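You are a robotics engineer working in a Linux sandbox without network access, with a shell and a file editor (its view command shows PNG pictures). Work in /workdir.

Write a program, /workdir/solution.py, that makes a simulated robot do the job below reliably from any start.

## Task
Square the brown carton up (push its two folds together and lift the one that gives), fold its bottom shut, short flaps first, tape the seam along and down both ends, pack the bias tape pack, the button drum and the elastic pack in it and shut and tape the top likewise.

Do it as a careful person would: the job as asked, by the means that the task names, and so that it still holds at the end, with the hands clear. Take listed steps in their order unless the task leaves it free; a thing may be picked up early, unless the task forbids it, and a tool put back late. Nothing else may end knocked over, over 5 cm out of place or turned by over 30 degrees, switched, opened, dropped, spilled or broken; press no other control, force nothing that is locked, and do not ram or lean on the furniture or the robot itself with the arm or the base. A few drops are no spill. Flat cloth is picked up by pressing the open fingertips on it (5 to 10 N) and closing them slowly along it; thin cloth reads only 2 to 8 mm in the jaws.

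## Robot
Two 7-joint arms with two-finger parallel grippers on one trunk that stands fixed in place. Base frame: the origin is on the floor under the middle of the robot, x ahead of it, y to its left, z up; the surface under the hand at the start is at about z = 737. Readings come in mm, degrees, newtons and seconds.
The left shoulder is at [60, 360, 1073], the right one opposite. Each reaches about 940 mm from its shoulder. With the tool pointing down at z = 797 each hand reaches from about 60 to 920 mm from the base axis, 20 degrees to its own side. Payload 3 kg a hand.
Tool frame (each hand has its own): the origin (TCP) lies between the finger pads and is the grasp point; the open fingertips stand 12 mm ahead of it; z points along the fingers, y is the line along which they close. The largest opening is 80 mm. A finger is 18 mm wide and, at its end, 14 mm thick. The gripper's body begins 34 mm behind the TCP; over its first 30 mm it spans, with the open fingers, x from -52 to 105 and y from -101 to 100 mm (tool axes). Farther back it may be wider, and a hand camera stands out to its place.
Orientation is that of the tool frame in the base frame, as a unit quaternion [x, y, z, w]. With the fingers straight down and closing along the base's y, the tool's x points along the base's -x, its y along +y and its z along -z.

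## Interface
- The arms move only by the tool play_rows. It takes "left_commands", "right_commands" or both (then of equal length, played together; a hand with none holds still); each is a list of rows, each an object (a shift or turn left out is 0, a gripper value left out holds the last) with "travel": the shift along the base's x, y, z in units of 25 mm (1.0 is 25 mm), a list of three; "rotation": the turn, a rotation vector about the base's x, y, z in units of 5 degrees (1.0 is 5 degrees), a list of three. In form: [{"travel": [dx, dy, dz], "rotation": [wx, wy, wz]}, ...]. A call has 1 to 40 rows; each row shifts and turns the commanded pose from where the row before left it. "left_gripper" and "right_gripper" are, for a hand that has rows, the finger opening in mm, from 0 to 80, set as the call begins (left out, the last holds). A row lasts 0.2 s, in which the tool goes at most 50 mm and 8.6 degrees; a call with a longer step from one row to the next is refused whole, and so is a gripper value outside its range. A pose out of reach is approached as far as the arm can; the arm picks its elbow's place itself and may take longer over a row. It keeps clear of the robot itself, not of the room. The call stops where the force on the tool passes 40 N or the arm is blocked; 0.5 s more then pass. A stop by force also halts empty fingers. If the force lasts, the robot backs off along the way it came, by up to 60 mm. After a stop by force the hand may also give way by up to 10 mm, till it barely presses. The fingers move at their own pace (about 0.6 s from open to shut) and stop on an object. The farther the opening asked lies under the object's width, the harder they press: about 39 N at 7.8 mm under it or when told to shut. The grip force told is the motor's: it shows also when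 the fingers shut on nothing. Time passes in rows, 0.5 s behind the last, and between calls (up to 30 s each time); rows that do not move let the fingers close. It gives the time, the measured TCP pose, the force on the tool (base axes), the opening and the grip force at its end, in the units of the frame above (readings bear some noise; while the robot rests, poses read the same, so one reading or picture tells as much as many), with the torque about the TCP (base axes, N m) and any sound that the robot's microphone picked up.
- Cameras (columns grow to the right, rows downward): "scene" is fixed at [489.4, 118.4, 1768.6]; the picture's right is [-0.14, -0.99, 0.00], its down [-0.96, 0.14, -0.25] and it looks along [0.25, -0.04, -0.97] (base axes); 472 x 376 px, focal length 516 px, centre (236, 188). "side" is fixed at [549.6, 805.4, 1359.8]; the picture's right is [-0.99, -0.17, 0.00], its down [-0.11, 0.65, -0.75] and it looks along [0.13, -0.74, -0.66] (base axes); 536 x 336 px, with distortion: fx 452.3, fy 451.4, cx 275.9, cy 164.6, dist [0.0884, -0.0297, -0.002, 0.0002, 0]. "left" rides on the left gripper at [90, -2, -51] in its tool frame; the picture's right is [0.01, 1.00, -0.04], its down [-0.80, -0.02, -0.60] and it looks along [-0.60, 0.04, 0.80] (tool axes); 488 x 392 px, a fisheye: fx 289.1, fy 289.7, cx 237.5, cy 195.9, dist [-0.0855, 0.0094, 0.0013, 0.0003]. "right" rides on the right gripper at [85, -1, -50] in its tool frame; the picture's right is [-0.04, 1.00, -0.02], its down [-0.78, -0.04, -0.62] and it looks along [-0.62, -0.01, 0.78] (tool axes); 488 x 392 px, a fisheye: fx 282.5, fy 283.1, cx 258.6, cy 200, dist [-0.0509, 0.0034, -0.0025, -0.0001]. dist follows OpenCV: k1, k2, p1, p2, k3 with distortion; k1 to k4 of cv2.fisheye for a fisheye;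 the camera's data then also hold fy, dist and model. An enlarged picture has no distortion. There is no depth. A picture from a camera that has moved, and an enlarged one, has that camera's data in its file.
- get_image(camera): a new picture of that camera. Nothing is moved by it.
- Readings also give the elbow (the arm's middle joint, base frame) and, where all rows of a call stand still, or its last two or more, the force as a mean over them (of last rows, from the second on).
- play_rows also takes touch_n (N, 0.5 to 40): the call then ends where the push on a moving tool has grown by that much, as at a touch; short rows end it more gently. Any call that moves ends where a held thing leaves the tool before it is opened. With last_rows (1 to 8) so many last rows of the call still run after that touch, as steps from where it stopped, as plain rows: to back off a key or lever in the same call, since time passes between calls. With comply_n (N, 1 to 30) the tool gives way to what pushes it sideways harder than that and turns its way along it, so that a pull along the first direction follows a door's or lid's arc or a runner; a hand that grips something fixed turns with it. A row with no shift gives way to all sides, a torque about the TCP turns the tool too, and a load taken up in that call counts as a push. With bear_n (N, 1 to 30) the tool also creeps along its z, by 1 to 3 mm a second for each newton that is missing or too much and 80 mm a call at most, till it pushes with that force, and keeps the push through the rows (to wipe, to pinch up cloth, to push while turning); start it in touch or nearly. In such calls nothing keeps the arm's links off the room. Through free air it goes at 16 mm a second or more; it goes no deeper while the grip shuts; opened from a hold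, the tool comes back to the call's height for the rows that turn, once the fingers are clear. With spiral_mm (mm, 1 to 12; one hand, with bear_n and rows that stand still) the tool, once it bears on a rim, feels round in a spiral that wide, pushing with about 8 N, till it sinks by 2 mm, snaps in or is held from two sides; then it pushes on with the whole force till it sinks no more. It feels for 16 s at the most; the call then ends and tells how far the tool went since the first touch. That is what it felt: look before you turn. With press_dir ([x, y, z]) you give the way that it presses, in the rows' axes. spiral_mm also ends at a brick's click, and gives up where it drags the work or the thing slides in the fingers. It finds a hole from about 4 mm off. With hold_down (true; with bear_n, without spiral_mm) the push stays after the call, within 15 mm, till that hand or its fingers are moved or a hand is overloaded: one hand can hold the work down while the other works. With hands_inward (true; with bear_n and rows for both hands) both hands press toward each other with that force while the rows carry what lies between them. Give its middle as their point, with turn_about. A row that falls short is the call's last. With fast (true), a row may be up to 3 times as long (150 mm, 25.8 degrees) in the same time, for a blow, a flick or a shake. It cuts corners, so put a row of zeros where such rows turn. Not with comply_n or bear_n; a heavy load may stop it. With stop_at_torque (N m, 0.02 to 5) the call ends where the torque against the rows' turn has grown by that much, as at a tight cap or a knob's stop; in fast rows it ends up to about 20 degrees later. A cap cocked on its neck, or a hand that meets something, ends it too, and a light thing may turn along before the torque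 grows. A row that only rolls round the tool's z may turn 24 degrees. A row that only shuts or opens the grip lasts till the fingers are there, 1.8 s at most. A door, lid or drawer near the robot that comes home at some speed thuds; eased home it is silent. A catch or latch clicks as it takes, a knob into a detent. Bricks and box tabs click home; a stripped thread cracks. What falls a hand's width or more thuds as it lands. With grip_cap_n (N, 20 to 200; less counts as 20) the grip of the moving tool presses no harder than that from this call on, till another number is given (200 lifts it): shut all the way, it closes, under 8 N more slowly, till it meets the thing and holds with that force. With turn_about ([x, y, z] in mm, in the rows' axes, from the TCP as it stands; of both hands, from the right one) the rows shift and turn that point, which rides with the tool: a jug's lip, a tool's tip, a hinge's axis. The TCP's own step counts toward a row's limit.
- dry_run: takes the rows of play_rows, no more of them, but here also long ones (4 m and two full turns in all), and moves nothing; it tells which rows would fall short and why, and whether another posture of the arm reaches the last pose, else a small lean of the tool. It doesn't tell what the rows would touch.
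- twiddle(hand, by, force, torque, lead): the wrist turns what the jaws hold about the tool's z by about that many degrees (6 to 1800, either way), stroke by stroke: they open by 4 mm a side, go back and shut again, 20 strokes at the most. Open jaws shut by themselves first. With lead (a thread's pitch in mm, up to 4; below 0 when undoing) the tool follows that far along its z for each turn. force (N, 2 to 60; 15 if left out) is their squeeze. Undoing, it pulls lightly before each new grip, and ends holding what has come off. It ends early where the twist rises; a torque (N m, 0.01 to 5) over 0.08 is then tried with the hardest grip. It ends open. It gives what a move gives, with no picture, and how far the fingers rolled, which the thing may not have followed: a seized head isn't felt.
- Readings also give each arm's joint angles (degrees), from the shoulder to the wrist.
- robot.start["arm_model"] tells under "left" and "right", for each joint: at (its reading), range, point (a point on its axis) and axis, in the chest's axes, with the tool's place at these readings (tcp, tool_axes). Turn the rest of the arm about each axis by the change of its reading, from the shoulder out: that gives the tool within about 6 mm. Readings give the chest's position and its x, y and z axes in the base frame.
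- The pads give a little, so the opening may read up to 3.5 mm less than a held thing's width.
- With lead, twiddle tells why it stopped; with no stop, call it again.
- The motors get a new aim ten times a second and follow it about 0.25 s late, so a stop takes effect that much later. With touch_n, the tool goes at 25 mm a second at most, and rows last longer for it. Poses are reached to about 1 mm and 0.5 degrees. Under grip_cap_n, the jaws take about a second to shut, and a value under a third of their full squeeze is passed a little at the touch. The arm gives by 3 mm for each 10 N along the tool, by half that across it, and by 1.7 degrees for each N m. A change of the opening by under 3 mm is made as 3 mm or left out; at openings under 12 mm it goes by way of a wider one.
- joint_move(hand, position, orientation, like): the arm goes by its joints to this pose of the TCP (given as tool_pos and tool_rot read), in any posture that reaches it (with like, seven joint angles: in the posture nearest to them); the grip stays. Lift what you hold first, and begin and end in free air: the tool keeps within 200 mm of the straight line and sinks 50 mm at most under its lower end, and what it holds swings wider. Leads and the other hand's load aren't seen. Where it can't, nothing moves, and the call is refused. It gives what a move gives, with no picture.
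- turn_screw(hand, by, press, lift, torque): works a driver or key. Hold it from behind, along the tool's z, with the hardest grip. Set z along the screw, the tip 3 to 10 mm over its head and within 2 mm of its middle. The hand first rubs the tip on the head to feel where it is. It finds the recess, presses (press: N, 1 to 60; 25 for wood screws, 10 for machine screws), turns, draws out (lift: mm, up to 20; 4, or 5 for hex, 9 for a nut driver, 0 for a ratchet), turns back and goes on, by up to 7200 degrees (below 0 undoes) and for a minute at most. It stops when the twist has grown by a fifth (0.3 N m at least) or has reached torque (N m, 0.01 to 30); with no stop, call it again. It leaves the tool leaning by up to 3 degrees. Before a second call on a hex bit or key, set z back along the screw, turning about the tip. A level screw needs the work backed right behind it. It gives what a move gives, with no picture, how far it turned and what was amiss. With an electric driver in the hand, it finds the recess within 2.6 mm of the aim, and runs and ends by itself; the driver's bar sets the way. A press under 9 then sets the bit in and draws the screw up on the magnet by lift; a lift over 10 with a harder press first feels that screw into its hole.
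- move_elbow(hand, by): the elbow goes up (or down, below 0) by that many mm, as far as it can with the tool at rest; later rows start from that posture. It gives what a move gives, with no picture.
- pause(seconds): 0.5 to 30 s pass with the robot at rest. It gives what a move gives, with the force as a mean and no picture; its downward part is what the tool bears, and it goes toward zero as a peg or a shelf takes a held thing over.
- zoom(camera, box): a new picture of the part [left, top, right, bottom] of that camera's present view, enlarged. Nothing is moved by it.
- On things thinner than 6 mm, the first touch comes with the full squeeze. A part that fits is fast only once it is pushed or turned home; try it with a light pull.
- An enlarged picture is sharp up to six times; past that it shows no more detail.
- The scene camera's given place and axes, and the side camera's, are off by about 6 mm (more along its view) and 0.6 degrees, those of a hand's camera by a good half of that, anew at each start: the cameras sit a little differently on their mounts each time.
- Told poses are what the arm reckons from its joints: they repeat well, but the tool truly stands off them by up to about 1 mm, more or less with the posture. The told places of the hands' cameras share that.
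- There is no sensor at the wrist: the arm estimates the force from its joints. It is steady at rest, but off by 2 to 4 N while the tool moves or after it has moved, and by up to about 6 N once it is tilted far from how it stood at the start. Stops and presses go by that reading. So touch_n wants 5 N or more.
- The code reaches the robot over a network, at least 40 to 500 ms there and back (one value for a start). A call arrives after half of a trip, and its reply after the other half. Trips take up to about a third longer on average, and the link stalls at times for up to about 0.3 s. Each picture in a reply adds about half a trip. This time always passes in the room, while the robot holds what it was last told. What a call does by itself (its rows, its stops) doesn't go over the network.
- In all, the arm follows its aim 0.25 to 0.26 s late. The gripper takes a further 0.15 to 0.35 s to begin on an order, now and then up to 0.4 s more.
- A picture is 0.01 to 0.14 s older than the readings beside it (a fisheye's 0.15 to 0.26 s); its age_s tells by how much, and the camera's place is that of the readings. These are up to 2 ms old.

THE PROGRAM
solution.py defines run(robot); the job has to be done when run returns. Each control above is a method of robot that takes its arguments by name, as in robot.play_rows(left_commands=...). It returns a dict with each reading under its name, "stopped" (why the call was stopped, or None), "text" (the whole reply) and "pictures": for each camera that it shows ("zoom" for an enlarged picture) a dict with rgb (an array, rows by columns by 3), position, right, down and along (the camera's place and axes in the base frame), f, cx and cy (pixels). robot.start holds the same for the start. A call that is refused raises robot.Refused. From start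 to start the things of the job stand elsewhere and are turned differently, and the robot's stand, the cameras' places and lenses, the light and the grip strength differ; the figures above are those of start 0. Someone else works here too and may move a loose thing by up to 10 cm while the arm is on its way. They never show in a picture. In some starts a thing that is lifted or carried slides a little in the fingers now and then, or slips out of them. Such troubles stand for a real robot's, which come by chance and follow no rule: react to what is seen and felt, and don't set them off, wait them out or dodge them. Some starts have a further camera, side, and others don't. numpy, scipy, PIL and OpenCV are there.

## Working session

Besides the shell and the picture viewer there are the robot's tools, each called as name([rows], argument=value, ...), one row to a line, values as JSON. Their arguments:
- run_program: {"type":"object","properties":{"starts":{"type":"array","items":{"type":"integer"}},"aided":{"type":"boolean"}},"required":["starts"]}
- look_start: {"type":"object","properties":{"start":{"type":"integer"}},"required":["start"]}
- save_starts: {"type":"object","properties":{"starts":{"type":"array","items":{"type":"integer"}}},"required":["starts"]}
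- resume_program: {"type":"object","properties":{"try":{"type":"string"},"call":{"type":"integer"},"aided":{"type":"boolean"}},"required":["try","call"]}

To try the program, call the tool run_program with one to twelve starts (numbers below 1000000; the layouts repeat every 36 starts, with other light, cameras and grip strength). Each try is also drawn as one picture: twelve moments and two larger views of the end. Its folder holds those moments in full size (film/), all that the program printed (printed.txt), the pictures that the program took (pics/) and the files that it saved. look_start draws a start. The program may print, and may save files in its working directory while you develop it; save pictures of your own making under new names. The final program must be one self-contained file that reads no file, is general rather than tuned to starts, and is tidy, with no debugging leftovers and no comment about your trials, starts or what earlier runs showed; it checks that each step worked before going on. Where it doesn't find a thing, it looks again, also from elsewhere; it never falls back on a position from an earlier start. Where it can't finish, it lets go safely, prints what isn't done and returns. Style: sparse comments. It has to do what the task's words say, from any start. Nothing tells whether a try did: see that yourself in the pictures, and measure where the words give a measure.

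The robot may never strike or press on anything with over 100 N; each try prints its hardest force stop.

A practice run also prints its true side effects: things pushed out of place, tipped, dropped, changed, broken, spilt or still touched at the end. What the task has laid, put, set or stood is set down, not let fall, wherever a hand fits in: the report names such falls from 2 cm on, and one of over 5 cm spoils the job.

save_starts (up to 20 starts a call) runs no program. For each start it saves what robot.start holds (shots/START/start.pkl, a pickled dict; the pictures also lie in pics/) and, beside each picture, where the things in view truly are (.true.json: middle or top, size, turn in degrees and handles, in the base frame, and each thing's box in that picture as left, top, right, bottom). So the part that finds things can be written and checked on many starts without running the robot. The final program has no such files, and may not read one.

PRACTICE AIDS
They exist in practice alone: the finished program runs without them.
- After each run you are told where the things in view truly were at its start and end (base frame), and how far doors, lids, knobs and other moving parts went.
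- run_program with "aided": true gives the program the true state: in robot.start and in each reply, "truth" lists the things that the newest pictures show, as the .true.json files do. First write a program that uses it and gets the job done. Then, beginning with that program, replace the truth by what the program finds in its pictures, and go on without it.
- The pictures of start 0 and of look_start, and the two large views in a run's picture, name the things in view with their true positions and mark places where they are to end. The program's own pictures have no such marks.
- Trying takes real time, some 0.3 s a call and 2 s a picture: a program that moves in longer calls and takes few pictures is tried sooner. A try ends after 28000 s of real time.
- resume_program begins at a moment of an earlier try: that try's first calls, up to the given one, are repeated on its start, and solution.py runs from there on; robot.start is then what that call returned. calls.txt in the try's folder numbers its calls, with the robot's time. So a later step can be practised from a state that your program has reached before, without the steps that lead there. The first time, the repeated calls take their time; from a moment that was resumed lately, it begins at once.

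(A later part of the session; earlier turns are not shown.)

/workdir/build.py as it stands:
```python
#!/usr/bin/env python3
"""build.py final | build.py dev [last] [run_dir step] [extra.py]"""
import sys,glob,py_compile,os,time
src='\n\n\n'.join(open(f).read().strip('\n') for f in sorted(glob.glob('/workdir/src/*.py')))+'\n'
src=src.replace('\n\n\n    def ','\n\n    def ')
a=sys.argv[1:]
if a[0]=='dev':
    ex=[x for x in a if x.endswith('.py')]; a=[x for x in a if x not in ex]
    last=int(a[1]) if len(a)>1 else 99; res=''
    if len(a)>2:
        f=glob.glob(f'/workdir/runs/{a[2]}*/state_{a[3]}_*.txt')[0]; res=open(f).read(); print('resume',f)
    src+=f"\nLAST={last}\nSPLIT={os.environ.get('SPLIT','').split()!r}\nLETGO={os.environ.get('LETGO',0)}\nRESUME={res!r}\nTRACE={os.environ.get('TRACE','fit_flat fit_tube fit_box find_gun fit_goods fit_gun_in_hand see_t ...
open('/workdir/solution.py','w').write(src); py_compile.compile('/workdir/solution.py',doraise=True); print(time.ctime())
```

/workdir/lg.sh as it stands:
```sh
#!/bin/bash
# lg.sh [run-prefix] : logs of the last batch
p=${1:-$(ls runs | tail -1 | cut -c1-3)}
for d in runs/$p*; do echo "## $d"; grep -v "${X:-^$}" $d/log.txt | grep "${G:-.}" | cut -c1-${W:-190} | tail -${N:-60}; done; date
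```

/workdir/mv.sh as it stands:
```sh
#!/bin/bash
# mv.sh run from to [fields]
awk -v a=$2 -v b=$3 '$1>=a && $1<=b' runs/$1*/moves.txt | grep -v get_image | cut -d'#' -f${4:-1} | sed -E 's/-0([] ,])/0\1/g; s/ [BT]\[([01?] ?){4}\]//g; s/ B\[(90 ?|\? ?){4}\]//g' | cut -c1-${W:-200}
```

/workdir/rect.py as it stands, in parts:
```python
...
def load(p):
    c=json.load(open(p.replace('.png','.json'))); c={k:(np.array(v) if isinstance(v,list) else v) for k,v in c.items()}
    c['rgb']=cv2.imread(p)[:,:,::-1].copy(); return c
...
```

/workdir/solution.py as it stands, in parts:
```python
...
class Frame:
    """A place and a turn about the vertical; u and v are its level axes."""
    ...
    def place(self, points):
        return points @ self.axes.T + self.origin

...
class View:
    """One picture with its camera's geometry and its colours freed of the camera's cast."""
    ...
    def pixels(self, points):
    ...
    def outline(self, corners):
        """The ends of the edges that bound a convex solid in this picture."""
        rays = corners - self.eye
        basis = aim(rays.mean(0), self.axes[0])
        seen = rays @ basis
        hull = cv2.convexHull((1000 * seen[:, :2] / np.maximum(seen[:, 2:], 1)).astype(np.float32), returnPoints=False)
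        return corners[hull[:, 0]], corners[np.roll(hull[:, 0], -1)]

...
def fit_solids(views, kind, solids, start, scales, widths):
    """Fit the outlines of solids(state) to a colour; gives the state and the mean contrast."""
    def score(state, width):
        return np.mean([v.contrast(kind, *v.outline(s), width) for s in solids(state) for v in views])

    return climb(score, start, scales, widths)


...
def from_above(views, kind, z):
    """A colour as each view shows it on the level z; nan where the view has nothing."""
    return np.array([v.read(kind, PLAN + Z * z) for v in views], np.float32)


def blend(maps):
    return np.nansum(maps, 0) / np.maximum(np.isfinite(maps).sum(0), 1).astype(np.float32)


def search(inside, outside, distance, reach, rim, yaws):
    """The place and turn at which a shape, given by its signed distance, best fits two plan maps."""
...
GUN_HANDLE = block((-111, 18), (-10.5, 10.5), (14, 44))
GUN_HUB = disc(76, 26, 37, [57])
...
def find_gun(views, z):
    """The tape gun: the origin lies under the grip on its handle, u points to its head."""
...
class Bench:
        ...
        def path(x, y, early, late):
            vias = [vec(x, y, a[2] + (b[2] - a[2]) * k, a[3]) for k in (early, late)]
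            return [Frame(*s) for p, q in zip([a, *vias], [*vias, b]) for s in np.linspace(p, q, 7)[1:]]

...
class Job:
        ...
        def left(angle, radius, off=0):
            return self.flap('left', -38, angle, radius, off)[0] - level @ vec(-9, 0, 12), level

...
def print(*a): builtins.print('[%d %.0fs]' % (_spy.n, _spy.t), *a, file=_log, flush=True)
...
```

run_program(starts=[43,49,50], aided=true)

```text
start 43: the program ran to its end; ended at 622 s after 270 calls; force stops 1, the hardest at 45 N; side effects: post carton back top is still touched; post carton front top is still touched; picture: runs/074_start43/film.png
truly, at the start (base frame, mm): brown carton middle [715.0, 242.0, 738.0], turned -105.0 degrees; bias tape pack middle [730.0, -165.0, 763.0], turned 12.0 degrees; brown carton inside top [672.0, 253.0, 815.0], turned -105.0 degrees; button drum middle [716.0, -83.0, 763.0], turned -112.0 degrees; elastic pack middle [792.0, -106.0, 762.0], turned 138.0 degrees; brown carton left bottom flap middle [642.0, 297.0, 745.0], turned to 0.0 degrees (shut 90.0, open 0.0); brown carton front bottom flap middle [629.0, 264.0, 738.0], turned to 0.0 degrees (shut 90.0, open 0.0); brown carton back bottom flap middle [591.0, 120.0, 747.0], turned to 0.0 degrees (shut 90.0, open 0.0); order board middle [747.0, -138.0, 742.0], turned -112.0 degrees; brown carton left wall middle [724.0, 276.0, 745.0], turned to 2.0 degrees (shut 90.0, open 0.0); brown carton right bottom flap middle [586.0, 85.0, 741.0], turned to -0.0 degrees (shut 90.0, open 0.0); brown carton back wall middle [677.0, 97.0, 747.0], turned to 178.0 degrees (shut 90.0, open 0.0); small yellow t-shirt middle [775.0, -384.0, 789.0], its own corners (two of the hem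, then the upper outer ends) [[777.0, -463.0, 759.0], [770.0, -391.0, 759.0], [874.0, -338.0, 759.0], [696.0, -437.0, 759.0]], the middle of its top edge [800.0, -301.0, 763.0], 21% lying open; brown carton right wall middle [668.0, 63.0, 741.0], turned to 2.0 degrees (shut 90.0, open 0.0); brown carton left top flap middle [806.0, 254.0, 745.0], turned to 0.0 degrees (shut 90.0, open 0.0)
truly, at the end (base frame, mm): brown carton middle [577.0, 14.0, 789.0], turned -164.0 degrees; bias tape pack middle [558.0, 65.0, 755.0], turned 106.0 degrees; brown carton inside top [556.0, 88.0, 744.0], turned -164.0 degrees; button drum middle [540.0, 125.0, 755.0], turned -6.0 degrees; elastic pack middle [559.0, 66.0, 784.0], turned -75.0 degrees; brown carton back top flap middle [533.0, 147.0, 875.0], turned to 20.5 degrees (shut 90.0, open 0.0); brown carton front top flap middle [577.0, 15.0, 878.0], turned to 0.7 degrees (shut 90.0, open 0.0); brown carton left top flap middle [626.0, 106.0, 845.0], turned to 75.3 degrees (shut 90.0, open 0.0); brown carton right top flap middle [482.0, 69.0, 837.0], turned to 88.0 degrees (shut 90.0, open 0.0); brown carton back wall middle [529.0, 160.0, 789.0], turned to 92.6 degrees (shut 90.0, open 0.0); brown carton left wall middle [661.0, 118.0, 789.0], turned to 87.4 degrees (shut 90.0, open 0.0); brown carton right wall middle [446.0, 57.0, 789.0], turned to 87.4 degrees (shut 90.0, open 0.0); brown carton back bottom flap middle [540.0, 123.0, 738.0], turned to 90.0 degrees (shut 90.0, open 0.0); brown carton right bottom flap middle [482.0, 69.0, 742.0], turned to 89.7 degrees (shut 90.0, open 0.0); brown carton left bottom flap middle [625.0, 106.0, 742.0], turned to 89.7 degrees (shut 90.0, open 0.0); brown carton front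 bottom flap middle [567.0, 51.0, 738.0], turned to 90.0 degrees (shut 90.0, open 0.0)
truly, parts that move: brown carton left bottom flap turns from 90 (shut) to 0 (open) degrees: 0 at the start, 0 to 99.3 on the way, 89.7 at the end; brown carton front bottom flap turns from 90 (shut) to 0 (open) degrees: 0 at the start, 0 to 90.3 on the way, 90 at the end; brown carton back bottom flap turns from 90 (shut) to 0 (open) degrees: 0 at the start, -1.5 to 90.3 on the way, 90 at the end; brown carton left wall turns from 90 (shut) to 0 (open) degrees: 2 at the start, 2 to 91.9 on the way, 87.4 at the end; brown carton right bottom flap turns from 90 (shut) to 0 (open) degrees: -0 at the start, -0 to 90.2 on the way, 89.7 at the end; brown carton back wall turns from 90 (shut) to 0 (open) degrees: 178 at the start, 88.1 to 178 on the way, 92.6 at the end; brown carton right wall turns from 90 (shut) to 0 (open) degrees: 2 at the start, 2 to 91.9 on the way, 87.4 at the end; brown carton left top flap turns from 90 (shut) to 0 (open) degrees: 0 at the start, 0 to 90.1 on the way, 75.3 at the end

start 49: the program ran to its end; ended at 289 s after 119 calls; force stops 0; side effects: post carton front bottom is still touched; tape gun is still touched; picture: runs/074_start49/film.png
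truly, at the start (base frame, mm): bias tape pack middle [785.0, -204.0, 771.0], turned -92.0 degrees; brown carton inside top [625.0, 226.0, 823.0], turned -147.0 degrees; button drum middle [714.0, -266.0, 772.0], turned -79.0 degrees; elastic pack middle [693.0, -161.0, 770.0], turned 103.0 degrees; brown carton back bottom flap middle [476.0, 181.0, 756.0], turned to 0.0 degrees (shut 90.0, open 0.0); brown carton front bottom flap middle [601.0, 263.0, 747.0], turned to 0.0 degrees (shut 90.0, open 0.0); brown carton left bottom flap middle [633.0, 279.0, 753.0], turned to 0.0 degrees (shut 90.0, open 0.0); brown carton back wall middle [524.0, 107.0, 756.0], turned to 178.0 degrees (shut 90.0, open 0.0); brown carton left wall middle [679.0, 208.0, 753.0], turned to 2.0 degrees (shut 90.0, open 0.0); brown carton right bottom flap middle [448.0, 159.0, 749.0], turned to -0.0 degrees (shut 90.0, open 0.0); brown carton right wall middle [495.0, 88.0, 749.0], turned to 2.0 degrees (shut 90.0, open 0.0); brown carton right top flap middle [541.0, 17.0, 749.0], turned to -0.0 degrees (shut 90.0, open 0.0); brown carton back top flap middle [573.0, 32.0, 756.0], turned to 0.0 degrees (shut 90.0, open 0.0); brown carton left top flap middle [726.0, 137.0, 753.0], turned to 0.0 degrees (shut 90.0, open 0.0); brown carton front top flap middle [698.0, 114.0, 747.0], turned to 0.0 degrees (shut 90.0, open 0.0); order board middle [748.0, -200.0, 750.0], turned 17.0 degrees
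truly, at the end (base frame, mm): brown carton middle [572.0, 22.0, 871.0], turned 16.0 degrees; bias tape pack middle [785.0, -204.0, 771.0], turned -92.0 degrees; brown carton inside top [551.0, 96.0, 916.0], turned 16.0 degrees; button drum middle [714.0, -266.0, 772.0], turned -79.0 degrees; elastic pack middle [693.0, -161.0, 770.0], turned 103.0 degrees; brown carton front bottom flap middle [562.0, 58.0, 922.0], turned to 90.3 degrees (shut 90.0, open 0.0); red tape gun middle [615.0, 113.0, 1071.0], turned 29.0 degrees; brown carton right bottom flap middle [625.0, 118.0, 918.0], turned to 90.0 degrees (shut 90.0, open 0.0); brown carton back bottom flap middle [547.0, 134.0, 922.0], turned to 90.3 degrees (shut 90.0, open 0.0); brown carton right wall middle [662.0, 126.0, 871.0], turned to 87.4 degrees (shut 90.0, open 0.0); brown carton left bottom flap middle [484.0, 75.0, 918.0], turned to 90.0 degrees (shut 90.0, open 0.0); brown carton back wall middle [537.0, 171.0, 871.0], turned to 92.6 degrees (shut 90.0, open 0.0); brown carton front top flap middle [572.0, 21.0, 783.0], turned to -0.4 degrees (shut 90.0, open 0.0); brown carton left wall middle [447.0, 67.0, 871.0], turned to 87.4 degrees (shut 90.0, open 0.0); brown carton right top flap middle [662.0, 126.0, 787.0], turned to -0.1 degrees (shut 90.0, open 0.0); brown carton back top flap middle [537.0, 170.0, 783.0], turned to 1.3 degrees (shut 90.0, open 0.0)
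truly, parts that move: brown carton back bottom flap turns from 90 (shut) to 0 (open) degrees: 0 at the start, 0 to 90.3 on the way, 90.3 at the end; brown carton front bottom flap turns from 90 (shut) to 0 (open) degrees: 0 at the start, -0.5 to 90.3 on the way, 90.3 at the end; brown carton left bottom flap turns from 90 (shut) to 0 (open) degrees: 0 at the start, 0 to 99.7 on the way, 90 at the end; brown carton back wall turns from 90 (shut) to 0 (open) degrees: 178 at the start, 89.3 to 178 on the way, 92.6 at the end; brown carton left wall turns from 90 (shut) to 0 (open) degrees: 2 at the start, 2 to 90.7 on the way, 87.4 at the end; brown carton right bottom flap turns from 90 (shut) to 0 (open) degrees: -0 at the start, -0 to 91.6 on the way, 90 at the end; brown carton right wall turns from 90 (shut) to 0 (open) degrees: 2 at the start, 2 to 90.7 on the way, 87.4 at the end; brown carton right top flap turns from 90 (shut) to 0 (open) degrees: -0 at the start, -0.1 to -0 on the way, -0.1 at the end

start 50: the program ran to its end; ended at 289 s after 129 calls; force stops 1, the hardest at 40 N; side effects: post carton front bottom is still touched; tape gun is still touched; picture: runs/074_start50/film.png
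truly, at the start (base frame, mm): brown carton middle [557.0, 169.0, 744.0], turned -135.0 degrees; bias tape pack middle [639.0, -140.0, 767.0], turned -154.0 degrees; brown carton inside top [526.0, 200.0, 820.0], turned -135.0 degrees; button drum middle [680.0, -214.0, 767.0], turned -156.0 degrees; elastic pack middle [572.0, -218.0, 766.0], turned -69.0 degrees; brown carton left wall middle [582.0, 194.0, 750.0], turned to 2.0 degrees (shut 90.0, open 0.0); brown carton left bottom flap middle [522.0, 254.0, 750.0], turned to 0.0 degrees (shut 90.0, open 0.0); brown carton left top flap middle [642.0, 133.0, 750.0], turned to 0.0 degrees (shut 90.0, open 0.0); brown carton front bottom flap middle [494.0, 232.0, 744.0], turned to 0.0 degrees (shut 90.0, open 0.0); brown carton front top flap middle [620.0, 106.0, 744.0], turned to 0.0 degrees (shut 90.0, open 0.0); red tape gun middle [619.0, 475.0, 771.0], turned 0.0 degrees; order board middle [636.0, -179.0, 747.0], turned 83.0 degrees; carton leaflet middle [914.0, 172.0, 874.0], turned -97.0 degrees; brown carton back wall middle [451.0, 63.0, 753.0], turned to 178.0 degrees (shut 90.0, open 0.0); brown carton back top flap middle [514.0, 0.0, 753.0], turned to 0.0 degrees (shut 90.0, open 0.0); brown carton back bottom flap middle [388.0, 126.0, 753.0], turned to 0.0 degrees (shut 90.0, open 0.0)
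truly, at the end (base frame, mm): brown carton middle [412.0, -30.0, 868.0], turned 18.0 degrees; bias tape pack middle [639.0, -140.0, 767.0], turned -154.0 degrees; brown carton inside top [387.0, 43.0, 913.0], turned 18.0 degrees; button drum middle [680.0, -214.0, 767.0], turned -156.0 degrees; elastic pack middle [572.0, -218.0, 766.0], turned -69.0 degrees; brown carton front bottom flap middle [400.0, 6.0, 920.0], turned to 89.1 degrees (shut 90.0, open 0.0); red tape gun middle [589.0, 106.0, 1020.0], turned -164.0 degrees; brown carton right bottom flap middle [460.0, 68.0, 915.0], turned to 89.7 degrees (shut 90.0, open 0.0); brown carton back bottom flap middle [381.0, 81.0, 919.0], turned to 89.3 degrees (shut 90.0, open 0.0); brown carton left bottom flap middle [321.0, 19.0, 915.0], turned to 89.7 degrees (shut 90.0, open 0.0); brown carton right wall middle [496.0, 79.0, 868.0], turned to 87.6 degrees (shut 90.0, open 0.0); brown carton back wall middle [369.0, 118.0, 868.0], turned to 92.4 degrees (shut 90.0, open 0.0); brown carton front top flap middle [411.0, -30.0, 779.0], turned to 0.5 degrees (shut 90.0, open 0.0); brown carton left wall middle [284.0, 9.0, 868.0], turned to 87.6 degrees (shut 90.0, open 0.0); brown carton right top flap middle [497.0, 79.0, 783.0], turned to -0.1 degrees (shut 90.0, open 0.0); brown carton back top flap middle [369.0, 117.0, 779.0], turned to 0.5 degrees (shut 90.0, open 0.0)
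truly, parts that move: brown carton left wall turns from 90 (shut) to 0 (open) degrees: 2 at the start, 2 to 90.5 on the way, 87.6 at the end; brown carton left bottom flap turns from 90 (shut) to 0 (open) degrees: 0 at the start, 0 to 99.6 on the way, 89.7 at the end; brown carton left top flap turns from 90 (shut) to 0 (open) degrees: 0 at the start, 0 to 0 on the way, 0 at the end; brown carton front bottom flap turns from 90 (shut) to 0 (open) degrees: 0 at the start, 0 to 90.3 on the way, 89.1 at the end; brown carton front top flap turns from 90 (shut) to 0 (open) degrees: 0 at the start, -0.2 to 3.3 on the way, 0.5 at the end; brown carton back wall turns from 90 (shut) to 0 (open) degrees: 178 at the start, 89.6 to 178 on the way, 92.4 at the end; brown carton back top flap turns from 90 (shut) to 0 (open) degrees: 0 at the start, -2.9 to 1.2 on the way, 0.5 at the end; brown carton back bottom flap turns from 90 (shut) to 0 (open) degrees: 0 at the start, -0.4 to 90.3 on the way, 89.3 at the end
```

```bash
cd /workdir && G='FAILED\|top \|heard\|>>\|stopped\|END' W=260 ./lg.sh; G='goods' W=200 ./lg.sh 074_start43; ./mv.sh 074_start43 262 275;  for r in 49 50; do ./mv.sh 074_start$r 104 130 1,4 | sed -E 's/ T\[[^]]*\]//; s/ t90//' ; done
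```

```text
## runs/074_start43
[111 258s] top 16 2.5836328022539874 9.3
[129 305s] heard 12 1
[263 610s] done 12 fold the short top flaps W87 B[90 90 90 90] T[75 88 -0 20] box 488,98,789 y90 t90 
[267 622s] >> fold_long_flaps stopped in row 16 (left hand): the force on the tool passed its limit at 45 N 
[267 622s] FAILED 13 fold the long top flaps Failed('stopped in row 16 (left hand): the force on the tool passed its limit at 45 N (the readings are from after the stop); the commanded pose is now the measured one') W87 B[90 90 90 90] T[75 88 1 20] box 554,87,
## runs/074_start49
[111 274s] top 16 6.583632802253987 15.7
[116 288s] FAILED 6 tape the bottom Failed('the tape does not run along the seam') W87 B[90 90 90 90] T[? -0 -0 1] box 554,96,871 y16 t90 tape_seam:1033 < tape:1065
## runs/074_start50
[117 258s] top 16 2.783632802254033 7.4
[126 288s] >> tape_far_end stopped in row 6 (right hand): the force on the tool passed its limit at 40 N 
[126 288s] FAILED 6 tape the bottom Failed('stopped in row 6 (right hand): the force on the tool passed its limit at 40 N (the readings are from after the stop); the commanded pose is now the measured one') W88 B[90 90 89 89] T[? -0 0 0] box 390,44,868 y18 t90
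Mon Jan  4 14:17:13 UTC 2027
## runs/074_start43
[181 427s]    fit_goods bias tape pack (730.5,-165.2,189.6,747.8) 66,42,28 ~ tape 730,-165,763 y12 t0 | button 716,-83,763 y-112 t0 | elastic 792,-106,762 y138 t0
[181 427s]    fit_goods button drum (716.8,-83.7,90.0,747.8) 47,47,31 ~ tape 730,-165,763 y12 t0 | button 716,-83,763 y-112 t0 | elastic 792,-106,762 y138 t0
[181 427s]    fit_goods elastic pack (790.3,-106.1,141.2,747.8) 55,37,26 ~ tape 730,-165,763 y12 t0 | button 716,-83,763 y-112 t0 | elastic 792,-106,762 y138 t0
[185 436s]    fit_goods bias tape pack (730.4,-166.6,191.6,747.8) 69,44,30 ~ tape 730,-165,763 y12 t0 | button 716,-83,763 y-112 t0 | elastic 792,-106,762 y138 t0
[202 473s]    fit_goods button drum (715.3,-83.2,90.0,747.8) 47,47,31 ~ tape 465,101,755 y1 t0 | button 716,-83,763 y-112 t0 | elastic 792,-106,762 y138 t0
[202 473s]    fit_goods elastic pack (788.6,-106.6,-41.2,747.8) 55,37,26 ~ tape 465,101,755 y1 t0 | button 716,-83,763 y-112 t0 | elastic 792,-106,762 y138 t0
[206 480s]    fit_goods button drum (717.1,-84.1,90.0,747.8) 48,48,31 ~ tape 465,101,755 y1 t0 | button 716,-83,763 y-112 t0 | elastic 792,-106,762 y138 t0
[223 515s]    fit_goods elastic pack (789.3,-106.7,138.4,747.8) 55,37,26 ~ tape 465,101,755 y1 t0 | button 528,97,755 y-112 t0 | elastic 792,-106,762 y138 t0
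[227 521s]    fit_goods elastic pack (791.9,-107.8,137.1,747.8) 60,40,28 ~ tape 465,101,755 y1 t0 | button 528,97,755 y-112 t0 | elastic 792,-106,762 y138 t0
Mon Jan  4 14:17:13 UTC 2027
262 take_near_flap L 565,356,1036 F2,0,0 w22 R 411,18,902 F0,1,2 w44 W87 T[76 88 0 20] box 475,100,789 y90 t90  
263 pinch L 565,356,1036 F2,0,0 w22 R 411,18,903 F1,1,2 w3 W87 T[75 88 0 20] box 488,98,789 y90 t90  
264 tow L 565,356,1036 F2,0,0 w22 R 644,44,903 F-1,-1,1 w3 W87 T[75 88 0 20] box 548,100,789 y-166 t90  
265 fold_long_flaps L 460,287,1036 F2,0,0 w22 R 644,45,903 F1,0,0 w3 W87 T[75 88 0 20] box 548,100,789 y-166 t90  
266 fold_long_flaps L 483,195,904 F1,0,0 w0 R 644,44,903 F0,1,1 w3 W87 T[75 88 0 20] box 548,100,789 y-166 t90  
267 fold_long_flaps L 496,150,897 F-2,6,0 w0 R 651,35,903 F4,-3,2 w3 W87 T[75 88 1 20] box 554,87,789 y-164 t90 stopped in row 16 (left hand): the force on the tool passed its limit at 45 N  
104 roll L 515,202,1033 F-2,3,-4 w22 R 597,118,938 F-5,-3,15 w80 W87 box 554,97,871 y16  # c-27,17,14 h62,-1,-15 piv18 pry11 M31,-63,-19
105 roll L 453,202,1134 F0,2,-4 w22 R 597,118,938 F-4,-2,15 w80 W87 box 554,97,871 y16  # c-27,17,14 h63,0,-15 piv18 pry10 M12,-42,-17
106 roll L 381,54,1048 F0,3,-2 w22 R 597,118,938 F-4,-2,15 w80 W87 box 554,97,871 y16  # c-27,17,14 h62,0,-14 piv18 pry10 M21,-48,-6
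107 roll L 409,61,1048 F-5,0,-3 w23 R 597,118,939 F-2,-1,15 w80 W87 box 554,97,871 y15 heard: rip # c-31,19,14 h58,-4,-12 piv16 pry14 M-2,-24,-84
108 roll L 409,61,1064 F-3,2,-4 w23 R 598,118,939 F-2,-2,15 w80 W87 box 554,97,871 y16 heard: rip # c-30,19,14 h58,-4,-12 piv16 pry14 M-24,-35,-84
109 roll L 409,61,1084 F-4,1,-4 w23 R 598,118,939 F-2,-1,15 w80 W87 box 554,97,871 y16 heard: rip # c-31,19,14 h58,-4,-12 piv16 pry14 M-11,-39,-89
110 roll L 409,61,1114 F0,1,-4 w22 R 598,118,939 F-2,-1,15 w80 W87 box 554,97,871 y16  # c-33,17,15 h57,0,-12 piv16 pry10 M17,-20,-7
111 roll L 409,61,1109 F-2,2,12 w22 R 598,118,939 F-1,-1,14 w80 W87 box 554,97,871 y16 heard: rip # c-32,18,14 h58,0,-12 piv16 pry11 M41,-18,38
112 roll L 464,76,1109 F-2,0,10 w22 R 598,118,939 F-2,-2,15 w80 W87 box 554,97,871 y16 heard: rip, rip # c-33,17,14 h57,0,-12 piv16 pry10 M40,-6,38
113 tape_seam L 464,76,1109 F-2,-1,11 w22 R 596,117,955 F0,0,-4 w80 W87 box 554,96,871 y16  # c-33,17,14 h57,0,-12 piv16 pry11 M40,-4,45
114 tape_seam L 465,76,1109 F-1,0,8 w22 R 600,51,956 F0,1,-4 w80 W87 box 554,96,871 y16  # c-33,17,15 h57,0,-12 piv17 pry10 M46,-7,48
115 tape_seam L 464,76,1109 F-1,0,7 w22 R 599,51,939 F-4,-2,16 w80 W87 box 554,96,871 y16  # c-32,17,14 h57,-1,-12 piv16 pry11 M47,-3,50
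116 roll L 628,122,1107 F3,3,0 w22 R 599,51,939 F-4,-2,17 w80 W87 box 554,96,871 y16 heard: rip, rip, rip # c-33,17,15 h57,1,-12 piv17 pry10 M57,-28,57
104 fetch_gun L 576,458,776 F1,0,0 w31 R 596,120,939 F-2,-1,6 w80 W87 B[90 90 87 83] box 556,96,868 y15  # c-40,17,18 h49,0,-11 piv18 pry10 M38,25,-21
105 fetch_gun L 594,458,775 F0,2,1 w31 R 596,120,939 F-3,-1,6 w80 W87 B[90 90 87 83] box 556,96,868 y15  # c-27,16,13 h63,1,-16 piv18 pry10 M22,10,-2
106 fetch_gun L 594,457,775 F0,1,1 w22 R 596,120,939 F-2,-1,6 w80 W87 B[90 90 87 83] box 556,96,868 y15  # c-27,18,13 h62,0,-15 piv17 pry11 M46,12,-3
107 fetch_gun L 594,458,926 F1,0,-5 w22 R 596,120,939 F-2,-1,6 w80 W87 B[90 90 87 83] box 556,96,868 y15  # c-26,17,13 h63,-1,-15 piv17 pry11 M14,50,-17
108 roll L 443,371,1035 F1,0,-4 w22 R 596,120,939 F-2,-2,6 w80 W87 B[90 90 87 83] box 556,96,868 y15  # c-27,17,13 h63,0,-15 piv18 pry10 M-12,48,1
109 roll L 487,315,1032 F1,1,-2 w22 R 596,120,939 F-3,-2,7 w80 W87 B[90 90 87 83] box 556,96,868 y15  # c-26,17,14 h63,1,-15 piv18 pry10 M-12,8,-24
110 roll L 516,203,1032 F2,2,-3 w22 R 596,120,939 F-2,-1,6 w80 W87 B[90 90 87 83] box 556,95,868 y15  # c-27,17,13 h63,0,-15 piv17 pry10 M-28,3,-23
111 roll L 455,203,1132 F2,1,-4 w22 R 596,120,939 F-2,-2,6 w80 W87 B[90 90 87 83] box 556,95,868 y15  # c-27,17,13 h63,0,-14 piv17 pry10 M-11,28,-21
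112 roll L 383,55,1047 F0,4,-3 w22 R 596,120,939 F-3,-1,6 w80 W87 B[90 90 87 83] box 556,95,868 y15  # c-27,17,13 h62,0,-15 piv18 pry11 M-9,21,-12
113 roll L 410,61,1046 F-6,-1,-3 w22 R 598,120,939 F1,0,6 w80 W88 B[90 90 87 83] box 562,93,868 y17 heard: rip # c-26,18,13 h62,-1,-15 piv18 pry12 M-64,17,-100
114 roll L 410,62,1063 F-5,1,-3 w22 R 598,120,939 F2,0,5 w80 W88 B[90 90 87 83] box 562,93,868 y17 heard: rip # c-27,19,13 h62,-2,-15 piv18 pry12 M-75,-4,-109
115 roll L 411,62,1082 F-5,1,-3 w22 R 598,119,939 F1,0,6 w80 W88 B[90 90 87 83] box 562,93,868 y17 heard: rip # c-27,18,13 h62,-1,-14 piv17 pry12 M-70,-9,-114
116 roll L 412,62,1112 F2,1,-3 w22 R 598,120,939 F0,0,6 w80 W88 B[90 90 87 83] box 562,93,868 y17  # c-27,18,13 h61,0,-14 piv18 pry11 M-18,-5,-28
117 roll L 411,62,1102 F0,2,5 w22 R 596,119,936 F0,0,2 w80 W88 B[90 90 89 89] box 562,92,868 y17 heard: rip # c-27,17,13 h61,0,-15 piv18 pry10 M4,-22,-18
118 roll L 466,77,1102 F1,3,7 w22 R 596,119,936 F0,0,2 w80 W88 B[90 90 89 89] box 562,92,868 y17 heard: rip, rip # c-27,17,14 h62,0,-15 piv18 pry10 M-29,40,19
119 tape_seam L 466,77,1102 F2,3,6 w22 R 595,119,959 F-1,0,-2 w80 W88 B[90 90 89 89] box 562,92,868 y17  # c-27,17,14 h62,0,-15 piv18 pry10 M-27,45,21
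120 tape_seam L 467,77,1102 F2,3,6 w22 R 601,50,950 F0,0,0 w80 W88 B[90 90 89 89] box 562,92,868 y17  # c-27,17,14 h62,0,-15 piv18 pry11 M-9,35,31
121 tape_seam L 466,77,1101 F3,3,5 w22 R 602,50,936 F-3,-2,23 w80 W88 B[90 90 89 89] box 562,93,868 y17  # c-27,17,14 h61,0,-15 piv18 pry10 M3,32,37
122 roll L 629,122,1105 F0,1,8 w22 R 602,50,936 F-3,-1,23 w80 W88 B[90 90 89 89] box 562,93,868 y17 heard: rip, rip, rip, rip # c-27,18,14 h62,0,-15 piv18 pry11 M-11,29,17
123 roll L 805,169,1025 F2,1,-4 w22 R 602,50,936 F-4,-2,24 w80 W88 B[90 90 89 89] box 562,92,868 y17  # c-27,17,13 h62,0,-15 piv17 pry11 M-8,13,-5
124 tape_far_end L 806,169,1025 F2,1,-4 w22 R 602,50,950 F0,2,0 w80 W88 B[90 90 89 89] box 562,92,868 y17  # c-27,17,14 h62,0,-14 piv17 pry10 M-8,13,-1
125 tape_far_end L 620,120,1025 F2,1,-5 w22 R 430,4,950 F0,1,-1 w80 W88 B[90 90 89 89] box 390,45,868 y18  # c-27,17,14 h62,0,-14 piv18 pry10 M-10,-5,-4
126 tape_far_end L 621,120,1025 F1,2,-5 w22 R 432,4,936 F1,3,4 w80 W88 B[90 90 89 89] box 390,44,868 y18 stopped in row 6 (right hand): the force on the tool passed its limit at 40 N  # c-27,17,14
```

```bash
cd /workdir && ./mv.sh 074_start50 88 104 1,3 | sed -E 's/ [BT]\[[^]]*\]//g; s/ t90//; s/\| tape.*//; s/\| but.*//' ; G='find_gun\|fit_box' ./lg.sh 074 | sed -E 's/ [BT]\[[^]]*\]//g; s/\|.*//'; ./mv.sh 074_start43 107 130 1,4 | sed -E 's/ [BT]\[[^]]*\]//g; s/ t90//; s/ c-.*piv/ piv/' 
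```

```text
88 fold_long_flaps L 493,156,970 F2,1,0 w0 R 595,119,935 F-6,-3,10 w80 W87 box 554,94,868 y15  # tape 639,-140,767 y-154 t0 
89 tape L 465,271,1021 F1,2,-1 w0 R 595,119,935 F-6,-2,10 w80 W87 box 554,94,868 y15  # tape 639,-140,767 y-154 t0 
90 tape L 499,308,982 F0,1,1 w0 R 595,119,935 F-6,-2,11 w80 W87 box 554,94,868 y15  # tape 639,-140,767 y-154 t0 
93 tape L 588,406,1092 F0,1,-1 w0 R 595,119,935 F-6,-2,11 w80 W87 box 554,94,868 y15  # tape 639,-140,767 y-154 t0 
94 fetch_gun L 578,460,903 F1,1,2 w56 R 595,119,935 F-6,-2,10 w80 W87 box 554,94,868 y15  # tape 619,475,771 y0 t0 
97 fetch_gun L 591,458,820 F0,0,1 w56 R 595,119,935 F-6,-2,10 w80 W87 box 554,94,868 y15  # tape 619,475,771 y0 t0 
98 fetch_gun L 591,458,804 F1,2,0 w56 R 596,120,939 F-2,-1,6 w80 W88 box 556,95,868 y15 stopped in row 6 (left hand): touch # tape 619,475,771 y0 t0 
99 fetch_gun L 592,458,906 F1,0,-1 w56 R 596,120,939 F-2,-2,6 w80 W88 box 556,95,868 y15  # tape 620,475,771 y0 t0 
102 fetch_gun L 576,457,820 F0,0,1 w56 R 596,120,939 F-2,-1,6 w80 W88 box 556,96,868 y15  # tape 620,475,771 y0 t0 
103 fetch_gun L 577,458,776 F1,0,1 w56 R 596,120,939 F-2,-1,6 w80 W87 box 556,96,868 y15  # tape 620,475,771 y0 t0 
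104 fetch_gun L 576,458,776 F1,0,0 w31 R 596,120,939 F-2,-1,6 w80 W87 box 556,96,868 y15  # tape 620,475,771 y0 t0 
## runs/074_start43
[10 8s]    find_gun (745.2,515.3,6.2,739.8) ~ tape 730,-165,763 y12 t0 
[57 125s]    fit_box (483.9,103.8,-91.6,909.8) 2.68 ~ W88 box 484,105,863 y-91 t90
[91 212s]    fit_box (555.0,92.7,15.8,909.8) 0.40 ~ W87 box 552,93,863 y16 t90
[95 219s]    find_gun (750.4,515.8,5.6,736.8) ~ tape 793,537,765 y6 t0 
[146 344s]    fit_box (531.1,85.3,20.6,909.8) 3.32 ~ W88 box 532,87,863 y19 t90
[164 389s]    fit_box (528.1,98.4,9.6,836.3) -2.11 ~ W88 box 530,100,789 y-170 t90
[178 423s]    fit_box (488.2,97.1,-90.0,836.3) -2.62 ~ W88 box 489,98,789 y90 t90
[199 468s]    fit_box (488.2,96.9,-89.9,836.3) -2.48 ~ W88 box 490,98,789 y90 t90
[220 510s]    fit_box (488.1,96.8,-89.9,836.3) -2.40 ~ W88 box 489,98,789 y90 t90
[241 552s]    fit_box (488.1,96.6,-89.9,836.3) -2.46 ~ W88 box 489,98,789 y90 t90
## runs/074_start49
[10 8s]    find_gun (777.3,409.2,1.8,744.6) ~ tape 785,-204,771 y-92 t0 
[57 132s]    fit_box (467.7,102.4,-90.0,917.7) 1.35 ~ W89 box 468,100,871 y-90 t90
[91 225s]    fit_box (555.3,96.3,15.3,917.7) 1.55 ~ W87 box 554,98,871 y16 t90
[95 233s]    find_gun (780.5,406.1,0.8,744.7) ~ tape 825,424,774 y1 t0 
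## runs/074_start50
[10 7s]    find_gun (578.0,459.1,1.1,740.2) ~ tape 619,475,771 y0 t0 
[58 120s]    fit_box (456.2,101.1,-90.5,915.0) 0.82 ~ W89 box 456,101,868 y-90 t90
[92 206s]    fit_box (558.2,96.7,15.3,915.0) 2.04 ~ W87 box 554,94,868 y15 t90
[96 214s]    find_gun (591.9,458.0,0.5,742.0) ~ tape 619,475,771 y0 t0 
[101 220s]    find_gun (575.9,457.5,0.3,742.0) ~ tape 620,475,771 y0 t0 
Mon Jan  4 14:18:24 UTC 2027
107 roll L 406,56,1039 F-6,-2,-6 w22 R 599,117,929 F2,2,12 w80 W87 box 556,92,863 y16 heard: rip # piv17 pry12 M-29,19,-93
108 roll L 406,56,1057 F-5,-1,-6 w22 R 599,117,929 F2,2,12 w80 W87 box 556,92,863 y16 heard: rip # piv18 pry12 M-54,17,-76
109 roll L 406,56,1075 F-4,-1,-5 w22 R 599,117,929 F2,2,12 w80 W87 box 556,92,863 y16 heard: rip # piv17 pry12 M-44,7,-81
110 roll L 407,56,1106 F0,0,-4 w22 R 599,117,929 F1,2,13 w80 W87 box 556,93,863 y16  # piv18 pry10 M6,13,14
111 roll L 407,55,1097 F0,1,5 w22 R 599,117,929 F2,2,12 w80 W87 box 556,93,863 y16 heard: rip # piv18 pry10 M19,-14,32
112 roll L 462,71,1097 F-2,-1,7 w22 R 599,117,929 F3,3,12 w80 W87 box 556,92,863 y16 heard: rip, rip # piv18 pry10 M24,23,25
113 tape_seam L 462,71,1096 F-2,-1,7 w22 R 596,117,947 F0,2,0 w80 W87 box 556,93,863 y16  # piv18 pry10 M25,25,29
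114 tape_seam L 463,71,1096 F-1,-1,6 w22 R 599,46,950 F0,2,1 w80 W87 box 556,93,863 y16  # piv18 pry11 M30,20,30
115 tape_seam L 462,71,1096 F0,-1,6 w22 R 599,47,929 F-7,-1,16 w80 W87 box 556,93,863 y16  # piv18 pry11 M31,15,38
116 roll L 625,117,1099 F-2,0,8 w22 R 599,47,929 F-5,1,16 w80 W87 box 556,93,863 y16 heard: rip, rip, rip, rip # piv17 pry11 M30,4,34
117 roll L 801,167,1019 F3,0,-5 w22 R 599,47,929 F-5,0,16 w80 W87 box 556,93,863 y16  # piv18 pry11 M-3,4,19
118 tape_far_end L 801,167,1018 F2,0,-5 w22 R 599,47,949 F0,1,-1 w80 W87 box 556,93,863 y16  # piv18 pry10 M-5,7,30
119 tape_far_end L 685,133,1019 F2,0,-5 w22 R 497,17,949 F2,1,0 w80 W87 box 452,64,863 y19  # piv17 pry11 M2,-11,27
120 tape_far_end L 685,133,1019 F1,0,-5 w22 R 497,18,930 F-4,1,23 w80 W87 box 452,65,863 y19  # piv17 pry10 M-3,-21,25
121 roll L 723,145,1006 F1,0,-5 w22 R 497,17,930 F-4,0,24 w80 W87 box 452,64,863 y19  # piv17 pry11 M-7,9,31
122 roll L 724,145,1003 F2,0,-4 w22 R 497,17,930 F-4,0,24 w80 W87 box 452,64,863 y19  # piv17 pry11 M-3,-16,33
123 roll L 704,141,1003 F12,4,-4 w23 R 497,17,930 F-4,0,24 w80 W87 box 452,64,863 y19 heard: rip # piv18 pry7 M19,-26,105
124 roll L 704,141,983 F10,2,-4 w23 R 497,17,930 F-4,0,24 w80 W87 box 452,64,863 y19 heard: rip # piv17 pry7 M31,6,103
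125 roll L 704,141,965 F10,2,-4 w23 R 497,17,930 F-4,0,24 w80 W87 box 452,64,863 y19  # piv17 pry7 M10,10,98
126 roll L 698,138,966 F10,2,-5 w24 R 497,17,930 F-4,0,24 w80 W88 box 452,64,863 y19  # piv17 pry4 M30,-24,101
127 roll L 690,136,965 F9,3,-6 w25 R 497,17,930 F-4,0,24 w80 W88 box 452,64,863 y19  # piv17 pry0 M24,-16,90
128 roll L 726,145,960 F0,0,-5 w25 R 497,17,930 F-4,0,24 w80 W88 box 452,64,863 y19  # piv17 pry1 M-22,15,29
129 roll L 664,128,1034 F2,-1,-6 w24 R 497,17,930 F-4,0,24 w80 W88 box 452,64,863 y19 heard: snap # piv17 pry1 M-5,6,10
130 tape L 665,128,1034 F1,-1,-6 w24 R 497,17,951 F0,0,0 w80 W88 box 452,64,863 y19  # piv17 pry2 M4,6,6
```

```bash
cd /workdir && ./build.py final && ls runs/074_start50/pics/*left.png | tail -4 && cat > vt/g2.py <<'E'
import sys,glob,time; sys.path.insert(0,'/workdir')
from solution import *
from rect import load
np.set_printoptions(precision=2,suppress=True)
fs=sorted(glob.glob('runs/074_start50/pics/*left.png'))[-3:-1]
T=[]
for f in fs:
    p=load(f); v=View(p); z=742
    red = blend(from_above([v], 'red', z + 44))
    print(search(red, 1 - red, lambda u, v: np.minimum(np.maximum(abs(u + 49) - 63, abs(v) - 12),np.hypot(u - 76, v - 26) - 37), 160, 30, range(-180, 180, 6)))
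    g=find_gun([v],z); print(g.state)
    for x in (560,576,592): print(fit_solids([v], 'red', lambda s: [Frame(*s).place(GUN_HANDLE), Frame(*s).place(GUN_HUB)],(x,458,0,z), (1, 1, 0.5, 0), (12, 6, 3)))
    im=p['rgb'][:,:,::-1].copy()
    for s in (GUN_HANDLE,GUN_HUB):
        a,b=v.outline(g.place(s)); cv2.polylines(im,[np.int32(np.array(v.pixels(a)).T)],True,(0,255,0),1)
    T.append(np.hstack([im,cv2.cvtColor(np.uint8(v.maps['red']*255),cv2.COLOR_GRAY2BGR)]))
cv2.imwrite('m.png',np.vstack(T))
E
python3 vt/g2.py
```

```text
Mon Jan  4 14:18:37 2027
runs/074_start50/pics/117_left.png
runs/074_start50/pics/121_left.png
runs/074_start50/pics/127_left.png
runs/074_start50/pics/159_left.png
(np.float32(0.92166835), np.float64(596.0), np.float64(456.0), 0)
[577.81 457.32   0.34 742.  ]
(array([577.81, 457.3 ,   0.33, 742.  ]), np.float64(0.6168694076699992))
(array([577.85, 457.3 ,   0.35, 742.  ]), np.float64(0.6168873134964217))
(array([577.81, 457.33,   0.36, 742.  ]), np.float64(0.6168496638964717))
(np.float32(0.88886416), np.float64(596.0), np.float64(456.0), 0)
[579.95 457.13   0.39 742.  ]
(array([579.95, 457.07,   0.31, 742.  ]), np.float64(0.5872271062602947))
(array([579.95, 457.1 ,   0.37, 742.  ]), np.float64(0.5873328350096493))
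(array([579.94, 457.1 ,   0.4 , 742.  ]), np.float64(0.5873682496022479))
```

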